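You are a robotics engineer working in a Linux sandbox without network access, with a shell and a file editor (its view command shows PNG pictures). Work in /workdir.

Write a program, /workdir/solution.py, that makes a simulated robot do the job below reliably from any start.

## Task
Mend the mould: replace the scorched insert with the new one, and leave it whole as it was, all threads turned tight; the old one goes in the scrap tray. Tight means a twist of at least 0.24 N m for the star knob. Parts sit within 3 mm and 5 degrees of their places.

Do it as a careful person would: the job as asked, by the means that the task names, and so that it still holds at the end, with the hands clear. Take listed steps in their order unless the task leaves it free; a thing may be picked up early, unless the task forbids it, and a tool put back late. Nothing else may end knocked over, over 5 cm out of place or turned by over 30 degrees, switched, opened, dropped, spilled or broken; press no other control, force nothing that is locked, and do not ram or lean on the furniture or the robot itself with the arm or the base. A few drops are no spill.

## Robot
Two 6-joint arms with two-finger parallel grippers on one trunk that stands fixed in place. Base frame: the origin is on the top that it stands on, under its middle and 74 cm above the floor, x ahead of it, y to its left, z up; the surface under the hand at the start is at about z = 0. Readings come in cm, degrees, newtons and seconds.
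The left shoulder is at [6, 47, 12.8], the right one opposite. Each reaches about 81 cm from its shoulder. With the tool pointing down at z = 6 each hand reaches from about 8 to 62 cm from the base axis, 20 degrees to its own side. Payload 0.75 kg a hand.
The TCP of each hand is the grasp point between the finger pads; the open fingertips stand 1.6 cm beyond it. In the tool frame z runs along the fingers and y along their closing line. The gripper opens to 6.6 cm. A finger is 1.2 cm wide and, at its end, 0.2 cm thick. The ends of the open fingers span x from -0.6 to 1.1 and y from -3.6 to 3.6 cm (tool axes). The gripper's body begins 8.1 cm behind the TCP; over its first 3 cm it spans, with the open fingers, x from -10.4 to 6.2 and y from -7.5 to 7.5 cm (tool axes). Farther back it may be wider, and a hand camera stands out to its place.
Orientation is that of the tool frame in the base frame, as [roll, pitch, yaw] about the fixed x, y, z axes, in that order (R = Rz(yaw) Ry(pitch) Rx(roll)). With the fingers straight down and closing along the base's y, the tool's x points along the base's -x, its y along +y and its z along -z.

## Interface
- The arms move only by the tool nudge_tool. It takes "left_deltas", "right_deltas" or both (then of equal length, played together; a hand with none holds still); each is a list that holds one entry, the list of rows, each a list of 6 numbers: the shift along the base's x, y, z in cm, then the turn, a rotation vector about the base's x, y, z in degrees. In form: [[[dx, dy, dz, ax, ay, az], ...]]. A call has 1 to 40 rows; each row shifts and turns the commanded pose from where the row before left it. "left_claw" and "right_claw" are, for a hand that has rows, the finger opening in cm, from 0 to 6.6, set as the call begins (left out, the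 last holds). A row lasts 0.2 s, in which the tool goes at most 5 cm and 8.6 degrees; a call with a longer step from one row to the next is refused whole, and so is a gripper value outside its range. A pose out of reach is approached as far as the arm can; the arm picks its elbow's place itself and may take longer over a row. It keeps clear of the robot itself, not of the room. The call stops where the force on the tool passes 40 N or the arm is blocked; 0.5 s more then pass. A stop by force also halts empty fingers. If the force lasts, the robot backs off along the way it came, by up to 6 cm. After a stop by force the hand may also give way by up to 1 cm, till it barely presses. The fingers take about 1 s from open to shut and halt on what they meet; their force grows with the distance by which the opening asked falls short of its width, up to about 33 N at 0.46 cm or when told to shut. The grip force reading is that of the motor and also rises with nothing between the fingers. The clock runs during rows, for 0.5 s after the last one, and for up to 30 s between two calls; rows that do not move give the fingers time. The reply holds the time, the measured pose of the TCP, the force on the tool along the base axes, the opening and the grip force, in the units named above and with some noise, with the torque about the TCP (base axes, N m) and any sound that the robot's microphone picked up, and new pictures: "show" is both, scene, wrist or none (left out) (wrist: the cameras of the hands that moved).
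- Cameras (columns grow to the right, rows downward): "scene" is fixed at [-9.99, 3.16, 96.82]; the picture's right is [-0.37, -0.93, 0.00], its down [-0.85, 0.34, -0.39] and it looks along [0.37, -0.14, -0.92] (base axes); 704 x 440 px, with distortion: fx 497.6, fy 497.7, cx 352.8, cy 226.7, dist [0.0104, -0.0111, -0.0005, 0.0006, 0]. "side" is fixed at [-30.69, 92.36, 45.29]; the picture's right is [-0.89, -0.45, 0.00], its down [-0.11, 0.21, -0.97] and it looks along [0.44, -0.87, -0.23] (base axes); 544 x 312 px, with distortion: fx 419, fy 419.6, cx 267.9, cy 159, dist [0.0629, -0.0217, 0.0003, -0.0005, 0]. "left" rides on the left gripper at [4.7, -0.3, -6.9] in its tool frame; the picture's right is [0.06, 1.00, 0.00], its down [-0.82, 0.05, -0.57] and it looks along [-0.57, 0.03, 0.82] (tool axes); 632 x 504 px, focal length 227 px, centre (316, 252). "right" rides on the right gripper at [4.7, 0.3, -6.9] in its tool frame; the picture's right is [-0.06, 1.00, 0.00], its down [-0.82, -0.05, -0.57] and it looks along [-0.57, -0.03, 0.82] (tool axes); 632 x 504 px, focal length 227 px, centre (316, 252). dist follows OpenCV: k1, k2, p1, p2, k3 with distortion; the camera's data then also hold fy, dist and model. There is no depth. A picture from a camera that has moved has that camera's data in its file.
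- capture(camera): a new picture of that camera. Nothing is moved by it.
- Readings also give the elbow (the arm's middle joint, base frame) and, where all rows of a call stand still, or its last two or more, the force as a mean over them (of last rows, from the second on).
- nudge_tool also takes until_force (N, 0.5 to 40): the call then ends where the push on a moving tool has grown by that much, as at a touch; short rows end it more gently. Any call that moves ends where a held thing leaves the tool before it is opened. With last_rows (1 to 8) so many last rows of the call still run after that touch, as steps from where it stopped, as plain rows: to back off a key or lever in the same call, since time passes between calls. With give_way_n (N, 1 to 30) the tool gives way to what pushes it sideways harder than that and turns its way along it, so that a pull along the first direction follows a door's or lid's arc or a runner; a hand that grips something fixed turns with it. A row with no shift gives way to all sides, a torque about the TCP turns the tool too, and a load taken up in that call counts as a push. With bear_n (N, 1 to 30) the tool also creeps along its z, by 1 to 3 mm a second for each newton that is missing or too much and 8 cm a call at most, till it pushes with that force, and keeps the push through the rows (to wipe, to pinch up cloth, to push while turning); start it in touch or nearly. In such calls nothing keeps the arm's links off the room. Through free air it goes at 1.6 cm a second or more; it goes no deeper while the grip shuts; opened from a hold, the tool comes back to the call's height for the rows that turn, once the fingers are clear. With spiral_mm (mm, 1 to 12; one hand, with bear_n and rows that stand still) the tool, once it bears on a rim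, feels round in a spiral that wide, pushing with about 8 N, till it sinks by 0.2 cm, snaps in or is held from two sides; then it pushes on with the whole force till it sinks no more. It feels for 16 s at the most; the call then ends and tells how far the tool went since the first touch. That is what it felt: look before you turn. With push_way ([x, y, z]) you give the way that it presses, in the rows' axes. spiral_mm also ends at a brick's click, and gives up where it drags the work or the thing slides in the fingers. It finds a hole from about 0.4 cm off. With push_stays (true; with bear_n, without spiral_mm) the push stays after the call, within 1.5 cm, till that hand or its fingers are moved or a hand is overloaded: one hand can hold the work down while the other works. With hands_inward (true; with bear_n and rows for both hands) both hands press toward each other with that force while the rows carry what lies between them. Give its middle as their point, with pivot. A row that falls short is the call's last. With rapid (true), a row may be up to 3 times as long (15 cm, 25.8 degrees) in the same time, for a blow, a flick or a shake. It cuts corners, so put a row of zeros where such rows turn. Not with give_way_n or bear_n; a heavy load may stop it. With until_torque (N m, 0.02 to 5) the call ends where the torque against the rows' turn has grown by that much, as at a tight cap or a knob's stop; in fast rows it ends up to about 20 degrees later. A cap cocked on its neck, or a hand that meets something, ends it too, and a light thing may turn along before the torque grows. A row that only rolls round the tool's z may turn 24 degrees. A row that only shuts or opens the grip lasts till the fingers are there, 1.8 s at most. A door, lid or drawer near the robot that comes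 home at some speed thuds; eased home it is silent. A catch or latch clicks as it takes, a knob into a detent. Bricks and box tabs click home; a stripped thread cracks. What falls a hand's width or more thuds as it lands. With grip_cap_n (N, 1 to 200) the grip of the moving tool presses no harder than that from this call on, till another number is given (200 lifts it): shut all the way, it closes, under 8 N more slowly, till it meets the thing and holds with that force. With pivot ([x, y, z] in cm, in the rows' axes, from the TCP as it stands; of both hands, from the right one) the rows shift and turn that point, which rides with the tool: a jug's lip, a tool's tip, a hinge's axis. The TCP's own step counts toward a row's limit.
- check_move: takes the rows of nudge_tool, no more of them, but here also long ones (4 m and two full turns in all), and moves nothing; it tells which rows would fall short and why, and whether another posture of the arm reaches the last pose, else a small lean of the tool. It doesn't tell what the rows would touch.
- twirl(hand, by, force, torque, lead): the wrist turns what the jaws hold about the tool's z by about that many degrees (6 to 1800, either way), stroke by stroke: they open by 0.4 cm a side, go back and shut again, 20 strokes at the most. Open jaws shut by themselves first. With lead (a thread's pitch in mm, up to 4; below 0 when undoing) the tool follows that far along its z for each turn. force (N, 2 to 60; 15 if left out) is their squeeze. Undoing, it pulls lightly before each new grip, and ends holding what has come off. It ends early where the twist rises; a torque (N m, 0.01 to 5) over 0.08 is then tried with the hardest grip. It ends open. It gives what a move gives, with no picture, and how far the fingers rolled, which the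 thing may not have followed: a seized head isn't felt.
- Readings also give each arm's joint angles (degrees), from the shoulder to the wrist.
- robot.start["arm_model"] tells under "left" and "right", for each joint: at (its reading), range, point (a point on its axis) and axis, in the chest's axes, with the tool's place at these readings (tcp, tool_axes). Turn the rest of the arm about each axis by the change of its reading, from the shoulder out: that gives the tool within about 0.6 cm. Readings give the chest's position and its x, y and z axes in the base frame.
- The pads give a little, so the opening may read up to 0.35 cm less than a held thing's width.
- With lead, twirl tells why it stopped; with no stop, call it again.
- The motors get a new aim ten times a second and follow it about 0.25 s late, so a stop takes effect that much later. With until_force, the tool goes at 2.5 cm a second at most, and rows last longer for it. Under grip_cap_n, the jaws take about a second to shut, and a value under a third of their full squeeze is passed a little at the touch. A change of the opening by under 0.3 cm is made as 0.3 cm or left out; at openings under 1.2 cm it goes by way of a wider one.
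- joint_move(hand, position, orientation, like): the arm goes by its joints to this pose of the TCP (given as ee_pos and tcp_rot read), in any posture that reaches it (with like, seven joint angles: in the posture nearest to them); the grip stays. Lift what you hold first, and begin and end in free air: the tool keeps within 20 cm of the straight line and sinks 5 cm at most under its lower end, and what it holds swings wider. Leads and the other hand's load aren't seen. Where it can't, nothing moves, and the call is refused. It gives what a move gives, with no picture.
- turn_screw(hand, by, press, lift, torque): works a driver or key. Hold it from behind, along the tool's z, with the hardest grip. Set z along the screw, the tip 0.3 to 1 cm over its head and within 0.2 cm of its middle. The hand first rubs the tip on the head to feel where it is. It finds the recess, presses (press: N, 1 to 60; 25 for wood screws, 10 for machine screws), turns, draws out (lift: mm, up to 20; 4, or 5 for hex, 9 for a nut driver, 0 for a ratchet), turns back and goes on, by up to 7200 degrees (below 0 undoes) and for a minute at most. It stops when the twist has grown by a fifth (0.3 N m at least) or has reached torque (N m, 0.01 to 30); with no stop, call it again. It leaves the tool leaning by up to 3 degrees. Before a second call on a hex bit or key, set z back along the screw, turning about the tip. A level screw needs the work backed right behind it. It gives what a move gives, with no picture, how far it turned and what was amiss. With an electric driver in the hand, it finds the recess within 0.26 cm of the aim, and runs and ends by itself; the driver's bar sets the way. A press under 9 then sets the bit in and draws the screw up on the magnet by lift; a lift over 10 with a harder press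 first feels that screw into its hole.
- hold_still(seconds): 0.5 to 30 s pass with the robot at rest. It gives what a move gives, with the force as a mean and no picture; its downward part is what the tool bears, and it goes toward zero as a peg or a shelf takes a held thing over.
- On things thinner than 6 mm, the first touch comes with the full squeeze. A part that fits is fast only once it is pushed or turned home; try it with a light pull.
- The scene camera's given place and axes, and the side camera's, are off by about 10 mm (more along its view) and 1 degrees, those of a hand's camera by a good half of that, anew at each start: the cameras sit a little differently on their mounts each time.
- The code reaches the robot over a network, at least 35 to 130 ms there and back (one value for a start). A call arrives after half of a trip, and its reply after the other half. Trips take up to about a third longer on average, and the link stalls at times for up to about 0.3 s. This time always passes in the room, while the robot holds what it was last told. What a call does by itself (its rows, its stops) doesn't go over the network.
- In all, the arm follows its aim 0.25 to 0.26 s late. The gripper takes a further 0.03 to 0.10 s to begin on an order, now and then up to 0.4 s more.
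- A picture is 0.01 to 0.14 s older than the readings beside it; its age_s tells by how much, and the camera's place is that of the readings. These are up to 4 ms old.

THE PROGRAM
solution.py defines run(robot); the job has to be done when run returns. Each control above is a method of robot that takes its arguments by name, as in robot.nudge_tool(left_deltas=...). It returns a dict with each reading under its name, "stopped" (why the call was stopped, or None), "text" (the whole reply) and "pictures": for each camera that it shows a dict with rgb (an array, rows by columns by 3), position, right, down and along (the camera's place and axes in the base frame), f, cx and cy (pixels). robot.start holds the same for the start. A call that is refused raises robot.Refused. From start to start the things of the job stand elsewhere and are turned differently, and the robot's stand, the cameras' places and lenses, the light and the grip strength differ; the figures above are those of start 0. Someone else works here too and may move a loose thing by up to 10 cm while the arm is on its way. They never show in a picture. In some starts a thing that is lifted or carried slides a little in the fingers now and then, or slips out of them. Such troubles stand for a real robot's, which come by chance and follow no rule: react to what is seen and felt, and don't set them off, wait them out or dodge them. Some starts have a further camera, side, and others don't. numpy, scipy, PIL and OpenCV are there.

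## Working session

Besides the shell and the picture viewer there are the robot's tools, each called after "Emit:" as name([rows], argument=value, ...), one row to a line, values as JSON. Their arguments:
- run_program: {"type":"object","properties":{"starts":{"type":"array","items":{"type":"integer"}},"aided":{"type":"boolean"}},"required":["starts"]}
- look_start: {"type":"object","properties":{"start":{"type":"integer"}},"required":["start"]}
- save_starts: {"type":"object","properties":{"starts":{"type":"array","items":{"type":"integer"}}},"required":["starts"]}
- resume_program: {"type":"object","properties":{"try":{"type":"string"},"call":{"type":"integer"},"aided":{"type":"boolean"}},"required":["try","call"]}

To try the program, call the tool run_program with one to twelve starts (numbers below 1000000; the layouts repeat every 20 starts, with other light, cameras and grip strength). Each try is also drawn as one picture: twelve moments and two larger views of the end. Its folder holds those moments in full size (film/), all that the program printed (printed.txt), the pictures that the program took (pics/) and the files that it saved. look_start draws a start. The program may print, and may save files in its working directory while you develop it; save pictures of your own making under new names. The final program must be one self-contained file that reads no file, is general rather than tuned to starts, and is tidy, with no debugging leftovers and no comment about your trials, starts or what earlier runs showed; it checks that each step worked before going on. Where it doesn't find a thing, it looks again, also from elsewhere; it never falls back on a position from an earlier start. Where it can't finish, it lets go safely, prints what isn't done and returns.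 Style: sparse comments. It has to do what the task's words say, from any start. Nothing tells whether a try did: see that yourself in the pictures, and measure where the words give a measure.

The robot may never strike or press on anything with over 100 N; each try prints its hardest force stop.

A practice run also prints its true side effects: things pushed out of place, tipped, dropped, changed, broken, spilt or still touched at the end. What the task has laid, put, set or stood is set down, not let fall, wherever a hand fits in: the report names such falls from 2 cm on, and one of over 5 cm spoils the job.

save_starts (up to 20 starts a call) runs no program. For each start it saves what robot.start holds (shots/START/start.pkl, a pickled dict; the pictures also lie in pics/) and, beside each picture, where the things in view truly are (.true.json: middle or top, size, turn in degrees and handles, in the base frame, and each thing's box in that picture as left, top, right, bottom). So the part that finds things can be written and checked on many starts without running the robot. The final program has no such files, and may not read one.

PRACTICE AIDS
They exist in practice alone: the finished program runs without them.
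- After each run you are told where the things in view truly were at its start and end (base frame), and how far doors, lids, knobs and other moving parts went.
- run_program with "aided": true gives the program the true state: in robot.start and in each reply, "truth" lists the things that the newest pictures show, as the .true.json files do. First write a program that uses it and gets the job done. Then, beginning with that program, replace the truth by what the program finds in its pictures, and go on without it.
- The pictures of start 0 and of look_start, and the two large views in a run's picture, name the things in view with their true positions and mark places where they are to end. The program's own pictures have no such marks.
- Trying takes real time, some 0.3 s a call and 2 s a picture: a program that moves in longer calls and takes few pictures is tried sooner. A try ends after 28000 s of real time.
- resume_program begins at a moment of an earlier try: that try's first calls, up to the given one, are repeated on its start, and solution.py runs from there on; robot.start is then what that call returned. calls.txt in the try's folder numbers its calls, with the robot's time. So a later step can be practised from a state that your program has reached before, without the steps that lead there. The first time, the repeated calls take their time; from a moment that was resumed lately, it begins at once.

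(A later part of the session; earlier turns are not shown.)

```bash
                        knob.seat = shifted(knob.seat, arm.pose[:3, 3] - before[:3, 3])
                        self.take(arm, knob)
                        break
                    arm.relax()
                arm.claw(4.4)
            else:
                raise Trouble('a star knob does not come off')
        if arm.held:
            self.put(arm, self.spot_for(knob, [arm]))

    def open_mould(self):
        arm = self.fetch(self.plate, self.mould.pose)
        self.put(arm, self.spot_for(self.plate, [arm]))

    def find_scorched(self):
        arm = min(self.arms, key=lambda arm: arm.distance(self.tray.pose) + arm.distance(self.mould.pose))
        arm.claw(6.6)
        self.travel(arm, hand_down(self.mould.pose[:3, 3] + [0, -2 * arm.side * -1, 13], yaw_of(self.mould.pose)))
        view = self.track(arm)
        face = np.array([[x, y, 2.4] for x in (-0.8, 0.8) for y in (-1.2, -0.4, 0.4, 1.2)])
        shine = np.array([np.nanmedian(view.tones(apply(self.pose_of(insert), face)) @ [0.5, 0, 1]) for insert in self.inserts])
        note('shine', shine)
        first, second = np.sort(shine)[:2]
        if not second - first > 0.2:
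            raise Trouble('no insert looks scorched')
        self.old = self.inserts[shine.argmin()]
        self.old.name, self.old.colour, self.new.home = 'scorched insert', 'brown', self.old.home

    def scrap(self):
        arm = self.fetch(self.old, self.tray.pose)
        for _ in range(4):
            heights, options = self.table.heights(self.standing()), []
            for turn in (0, 90, 180, 270):
                spot = self.tray.pose @ upright(0, 0, 0.4, turn)
                points = apply(spot @ inv(arm.hold), arm.outline(4.4))
                points = points[points[:, 2] > 4]
                room = min(self.table.clearance(heights, points), trunk_clearance(points), 1.5)
                if arm.reaches(spot @ inv(arm.hold)):
                    options.append((abs(wrap(yaw_of(spot @ inv(arm.hold)) - yaw_of(arm.pose))) / 400 + turn % 180 / 200 - room, turn))
            if not options:
                raise Trouble('the scrap tray is out of reach')
            turn = min(options)[1]
            goal = lambda z: self.tray.pose @ upright(0, 0, z, turn) @ inv(arm.hold)
            for z in (8, 4):
                before = self.tray.pose
                self.travel(arm, goal(z))
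                if not self.sight(arm, self.tray):
                    self.find(self.tray)
                if norm(gap(before, self.tray.pose)[:2]) > z / 3:
                    break
            else:
                break
        else:
            raise Trouble('the scrap tray does not stay in one place')
        self.inspect(arm, arm.look())
        arm.go(goal(4), goal(1.1))
        self.lower(arm, 0.4)
        self.release(arm)
        arm.go(shifted(arm.pose, [0, 0, 5]), claw=6.6)
        view = arm.look()
        floor = apply(self.tray.pose, grid(np.arange(-3.5, 3.6, 0.25), np.arange(-5, 5.1, 0.25), 2.8))
        note('in tray', coloured(view, floor, 'brown').sum() / 16)
        note('PIC', view, [], (), 'tray')

    def hover(self, arm, heights, yaw):
        """Bring the held thing over its home, looking again at each of these heights."""
        thing = arm.held

        def goal(z):
            return self.mould.pose @ upright(*thing.home[:2, 3], z, yaw) @ inv(arm.hold)

        for k, z in enumerate(heights):
            if z > STUD_TOP + 0.8:
                self.travel(arm, goal(z))
                arm.sync()
            else:
                arm.settle(goal(z), 0.15, 0.2, 1.5)
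            self.track(arm)
        arm.settle(goal(heights[-1]), 0.05, 0.15)

    def fit_new(self):
        arm = self.fetch(self.new, self.mould.pose @ self.new.home)
        yaw = wrap(yaw_of(arm.pose @ arm.hold) - yaw_of(arm.pose) + 90, 360) - 90
        yaw = -90 * arm.side + 180 * round(yaw / 180)
        self.hover(arm, (7.5, 4.3, 3.0), yaw)
        for k in range(4):
            if self.lower(arm, POCKET_FLOOR):
                break
            if k == 2:
                arm.relax()
                arm.send([[0.0] * 6] * 2, bear_n=8, spiral_mm=3)
                arm.command, arm.aimed, arm.meant, arm.synced = arm.read, arm.q, arm.q, False
                note('spiral', self.foot(arm))
                if self.foot(arm) < POCKET_FLOOR + 0.35:
                    break
            arm.feel(arm.pose[2, 3] - self.foot(arm) + 2.9, firm=8)
            self.hover(arm, (3.0,), yaw)
        else:
            raise Trouble('the new insert does not go into its pocket')
        self.release(arm, self.new.home)
        arm.claw(6.6)
        if not self.measure(arm, self.new):
            raise Trouble('the new insert is not home')

    def close_mould(self):
        arm = self.fetch(self.plate, self.mould.pose)
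        yaw = 180 * round(wrap(yaw_of(arm.pose @ arm.hold) - yaw_of(arm.pose)) / 180)
        self.hover(arm, (7.6, 6.5), yaw)
        for k in range(4):
            if self.lower(arm, PLATE_SEAT):
                break
            z = 5.3 if self.foot(arm) < 5.6 else 6.5
            arm.feel(arm.pose[2, 3] - self.foot(arm) + z, firm=8)
            self.hover(arm, (z,), yaw)
        if self.foot(arm) > 5.6:
            raise Trouble('the top plate does not go over its studs')
        self.release(arm, self.plate.home)
        arm.go(shifted(arm.pose, [0, 0, 3]), claw=6.6)
        if not self.measure(arm, self.plate):
            raise Trouble('the top plate is not home')

    def run_on(self, knob):
        """Start a knob on its stud and turn it down to half a turn short of the plate."""
        arm = self.fetch(knob, self.mould.pose @ knob.home)
        for _ in range(3):
            yaw = yaw_of(arm.pose @ arm.hold) - yaw_of(arm.pose)
            self.hover(arm, (7.6, 6.6), yaw)
            self.wind(arm, -300)
            self.lower(arm, STUD_TOP)
            before = arm.pose
            arm.roll(-300, until_torque=0.25)
            note('started', arm.name, arm.opening, arm.twist, arm.force, self.foot(arm))
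            if not arm.feel(arm.pose[2, 3] + 0.5, firm=5.5):
                break
        else:
            raise Trouble('a star knob does not catch on its thread')
        arm.held, knob.undone = None, THREAD
        self.turned(knob, -300)
        arm.relax()
        for k, by in enumerate([-300] * 5 + [-180]):
            arm.claw(4.4)
            if k in (0, 3):
                self.follow(arm, knob)
            self.wind(arm, by)
            self.grip(arm, knob)
            if not arm.roll(by, until_torque=0.25):
                raise Trouble('a star knob runs stiffly')
            note('stroke', arm.name, by, arm.opening, arm.twist, arm.force, arm.pose[:3, 3] - self.pose_of(knob)[:3, 3])
            self.turned(knob, by)
        arm.claw(4.4)

    def tighten(self, knob, torque, then=0):
        """Turn a knob in small steps until it resists with this torque; how far it went."""
        arm = self.arm_for(knob)
        if norm(arm.pose[:3, 3] - self.pose_of(knob)[:3, 3] - [0, 0, knob.grip]) > 1:
            self.close_in(arm, knob, 0)
        total, out = 0, []
        for _ in range(4):
            self.wind(arm, -300)
            arm.roll(-4)
            friction = -arm.twist
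            self.grip(arm, knob)
            while arm.q[5] * arm.side > -150:
                step = 10 if -arm.twist < friction + 0.07 and torque < 0.2 else 4
                arm.roll(-step)
                total += step
                out.append(round(-arm.twist, 2))
                if -arm.twist > friction + torque:
                    note('tighten', arm.name, total, friction, arm.opening, out)
                    arm.roll(then)
                    arm.claw(4.4)
                    self.turned(knob, -total + then)
                    return total
            arm.claw(4.4)
        raise Trouble('a star knob does not come tight')

    def fasten(self):
        first, second = self.knobs
        self.tighten(second, 0.15, then=60)
        self.tighten(first, 0.15)
        self.tighten(second, 0.4)
        self.tighten(first, 0.4)
        self.tighten(second, 0.4)

    def finish(self):
        for arm in self.arms:
            if not arm.parked:
                self.park(arm)

    def steps(self):
        return [(self.survey,), (self.undo, self.knobs[0]), (self.undo, self.knobs[1]), (self.open_mould,), (self.find_scorched,),
                (self.scrap,), (self.fit_new,), (self.close_mould,), (self.run_on, self.knobs[0]), (self.run_on, self.knobs[1]),
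                (self.fasten,), (self.finish,)]
E
cat > dev/drive.py <<'E'
import sys;sys.path.insert(0,'/workdir/dev')
import core,job,dbg,pickle,time,os,traceback
from core import *
class Count:
    def __init__(s,robot,n=0): s.r=robot;s.n=n;s.start=robot.start;s.Refused=robot.Refused;s.last=robot.start
    def __getattr__(s,k):
        if k.startswith('__'): raise AttributeError(k)
        f=getattr(s.r,k)
        def g(**kw):
            s.n+=1;r=f(**kw);s.last=r;return r
        return g
    def __getstate__(s): return {'n':s.n}
NAMES={'top plate':'mould top plate'}
def hook(robot,J):
    log=dbg.logger();ll=open('learn.txt','a');os.makedirs('v',exist_ok=True);seen=set()
    def note(*a):
        if a[0]=='learn': print(a[1],*np.round(np.hstack(a[2:]),3),file=ll,flush=True)
        elif a[0]=='PIC':
            v,items,blocks,tag=a[1:];items=[i for i in items if i[1] is not None]
            cv2.imwrite('v/%04d_%s.jpg'%(robot.n,tag),dbg.draw(core,v,items,2,blocks)[...,::-1],[1,80])
            A=v.arm;pickle.dump(dict(jpg=cv2.imencode('.png',v.rgb)[1],pose=v.pose,tool=v.tool,f=v.f,centre=v.centre,opening=v.opening,M=J.mould.pose,bare=A.bare,hold=A.hold if A.held else None,fits=[i[1] for i in items],truth=A.reply.get('truth')),open('v/%04d_%s.pkl'%(robot.n,tag),'wb'))
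        elif a[0]=='TRUTH':
            A,th,T=a[1:];tr=A.reply.get('truth') or []
            b=[t for t in tr if t['name']=='mould bolster']
            if b: J.true_mould=upright(*b[0]['centre'][:2],0,b[0]['yaw']+90)
            c=[t for t in tr if t['name']==NAMES.get(th.name,th.name) and 'centre' in t]
            if c and hasattr(J,'true_mould'):
                h={'top plate':1.85,'star knob':1.15,'scrap tray':1.4}.get(th.name,1.2);p=apply(J.true_mould@inv(J.mould.pose)@T,[0,0,h]);t=min(c,key=lambda t:norm(t['centre']-p))
                log('      true-fit',t['centre']-p,'true',t['centre'],'yaw',t['yaw'],'tilt',t['tilt'],'fit tilt',tilt_of(T),'mould',J.true_mould[:2,3],yaw_of(J.true_mould))
        else: log('%4d %5.0f'%(robot.n,robot.last['time']),*a)
    core.HOOK[0]=note;return note
def drive(robot,load=None,stop=99):
    if load:
        J=pickle.load(open(load,'rb'));R=J.arms[0].robot;R.__init__(robot,R.n)
        for t in J.things:
            for n in ('INSERT','KNOB','PLATE','TRAY'):
                if len(t.shape)==len(getattr(core,n)) and np.allclose(t.shape[0].z1,getattr(core,n)[0].z1,atol=.1): t.shape=getattr(core,n)
    else: R=Count(robot);J=job.Job(R);J.step=0
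    note=hook(R,J);t0=time.time()
    try:
        while J.step<min(stop,len(J.steps())):
            f,*args=J.steps()[J.step];note('=====',J.step,f.__name__,'real',time.time()-t0)
            keep=[a.reply for a in J.arms]
            for a in J.arms: a.reply={k:v for k,v in a.reply.items() if k!='pictures'}
            pickle.dump(J,open('ck%d_%d.pkl'%(J.step,R.n),'wb'))
            (J.attempt(f,*args) if hasattr(J,'attempt') else f(*args));J.step+=1
        note('DONE',time.time()-t0)
    except Exception: note('FAILED',traceback.format_exc())
E
cat > solution.py <<'E'
import sys;sys.path.insert(0,'/workdir/dev')
from drive import drive
def run(robot): drive(robot)
E
cat > dev/t2.py <<'E'
import sys;sys.path.insert(0,'/workdir/dev')
import data,dbg,time,pickle,core
from job import *
class R: pass
ims=[]
for s in range(40+int(sys.argv[1]),60,2):
    V,T=data.load(s);r=R();r.start=pickle.load(open('/workdir/shots/%d/start.pkl'%(s-40),'rb'));J=Job(r);t=time.time()
    G=grid(np.arange(4, 24), np.arange(-30, 31));views=[]
    for a in J.arms:
        a.mount=V[a.name,'s0'].mount;a.bare=np.nanmedian(V[a.name,'s0'].tones(G),(0,1))
        for k in V:
            if k[0]==a.name: V[k].arm=a
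        views+=[V[a.name,'s1'],V[a.name,'s0']]
    J.mould.shape=J.mould_shape();places = grid(np.arange(8, 44), np.arange(-20, 21)).reshape(-1, 3)
    fits=[search(view, J.mould, places, spread=(1, 1, 1, 4, 4, 4)) for view in views];fit=max(fits, key=lambda f: f.match * f.count)
    c=T['mould top plate']['centre'];J.mould.pose=upright(*fit.pose[:2,3],0,wrap(yaw_of(fit.pose),180));o=[s,[round(f.match,2) for f in fits],J.mould.pose[:2,3]-c[:2]]
    yaw=yaw_of(J.mould.pose)
    for a in J.arms:
        a.read=V[a.name,'m0'].read;o.append(J.locate(a,V[a.name,'m0']))
    J.find=lambda th:print('FIND',th.name)
    J.anchor(views,-yaw)
    for th in (J.tray,J.new):
        if th.pose is not None: o+=[th.name,(th.pose[:2,3]-J.mould.pose[:2,3])-(np.array(T[th.name]['centre'][:2])-c[:2]),round(wrap(yaw_of(th.pose)-T[th.name]['yaw']+90*(th is J.tray),180),1)]
    im=cv2.applyColorMap((np.sqrt(J.table.heights(J.standing())/27)*255).astype(np.uint8),cv2.COLORMAP_VIRIDIS)[::-1,::-1,::-1]
    ims.append((s,cv2.resize(im,None,fx=2,fy=2,interpolation=0)));print(*o,'%.0fs'%(time.time()-t),flush=True)
    for a in J.arms: a.reply=None;a.robot=None
    J.find=None;pickle.dump(J,open('/tmp/J%d.pkl'%s,'wb'))
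pickle.dump(ims,open('/tmp/ims%s.pkl'%sys.argv[1],'wb'))
E
export OMP_NUM_THREADS=1 OPENBLAS_NUM_THREADS=1; python3 dev/t2.py 0 > /tmp/a.txt & python3 dev/t2.py 1 > /tmp/b.txt; wait; sort /tmp/a.txt /tmp/b.txt; python3 -c "
import sys;sys.path.insert(0,'dev')
import pickle,dbg
I=sorted(pickle.load(open('/tmp/ims0.pkl','rb'))+pickle.load(open('/tmp/ims1.pkl','rb')),key=lambda x:x[0]);dbg.save(dbg.grid([i[1] for i in I],4),'m1.png')"
```

```text
40 [0.61, 0.24, 0.59, 0.56] [0.87 0.14] True True scrap tray [-0.16  0.13] -89.9 insert [ 0.05 -0.18] 0.0 40s
41 [0.47, 0.51, 0.44, 0.45] [1.09 0.82] True True scrap tray [-0.28  0.4 ] -89.6 insert [-0.01 -0.08] -0.4 40s
42 [0.53, 0.59, 0.43, 0.51] [2.49 1.13] True True scrap tray [0.16 0.4 ] 89.4 insert [-0.04  0.3 ] -3.1 37s
43 [0.0, 0.5, 0.0, 0.53] [ 0.53 -1.27] True True scrap tray [-0.1   0.17] -89.9 insert [0.1  0.25] -3.2 41s
44 [0.06, 0.42, 0.0, 0.55] [ 2.02 -0.88] True True scrap tray [-0.39  0.03] 89.5 insert [-0.07 -0.04] 2.0 35s
45 [0.52, 0.0, 0.52, 0.57] [-0.83 -0.8 ] True True scrap tray [-0.09  0.45] 90.0 insert [-0.03 -0.2 ] 1.9 39s
46 [0.43, 0.46, 0.42, 0.0] [0.31 0.98] True True scrap tray [-0.44  0.08] -90.0 insert [0.08 0.09] 2.0 39s
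47 [0.56, 0.65, 0.45, 0.54] [ 0.84 -2.39] True True scrap tray [-0.13  0.12] -89.5 insert [-0.02 -0.05] -0.8 37s
48 [0.13, 0.52, 0.42, 0.47] [-0.7  -0.12] True True scrap tray [-0.53  0.8 ] -89.6 insert [-0.04 -0.26] 0.6 39s
49 [0.67, 0.28, 0.59, 0.5] [-1.54 -0.46] True True scrap tray [0.21 0.4 ] -89.5 insert [-0.03 -0.06] 1.2 36s
50 [0.25, 0.64, 0.53, 0.58] [1.97 2.52] True True scrap tray [-0.12  0.01] -89.8 insert [-0.08  0.  ] 0.9 36s
51 [0.47, 0.55, 0.47, 0.57] [ 0.43 -0.14] True True scrap tray [-0.16  0.16] 89.7 insert [-0.06  0.1 ] -3.1 38s
52 [0.5, 0.58, 0.42, 0.24] [2.23 0.34] True True scrap tray [-0.31  0.27] -89.8 insert [-0.08  0.  ] 1.7 35s
53 [0.46, 0.54, 0.19, 0.53] [-0.7  -1.72] True True scrap tray [-0.19  0.21] 89.7 insert [-0.06 -0.04] 0.0 36s
54 [0.49, 0.59, 0.51, 0.54] [-3.55  0.62] False True scrap tray [-0.17  0.45] 89.2 insert [-0.48 -0.46] 0.5 36s
55 [0.54, 0.64, 0.18, 0.58] [-0.45  0.57] True True scrap tray [-0.26  0.09] -89.8 insert [0.  0.2] 1.4 38s
56 [0.52, 0.58, 0.48, 0.57] [-1.29  0.13] True True scrap tray [-0.14  0.05] 89.4 insert [-0.    0.09] -1.9 37s
57 [0.45, 0.43, 0.49, 0.56] [-0.99 -0.53] True True scrap tray [-0.32  0.5 ] -89.5 insert [-0.05 -0.01] -0.6 38s
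58 [0.18, 0.58, 0.54, 0.51] [1.74 0.25] True True scrap tray [-0.15  0.05] -89.7 insert [0.11 0.29] 2.1 36s
59 [0.46, 0.56, 0.16, 0.51] [1.08 0.04] True True scrap tray [-0.21  0.05] 89.9 insert [-0.01 -0.25] 0.7 34s
```

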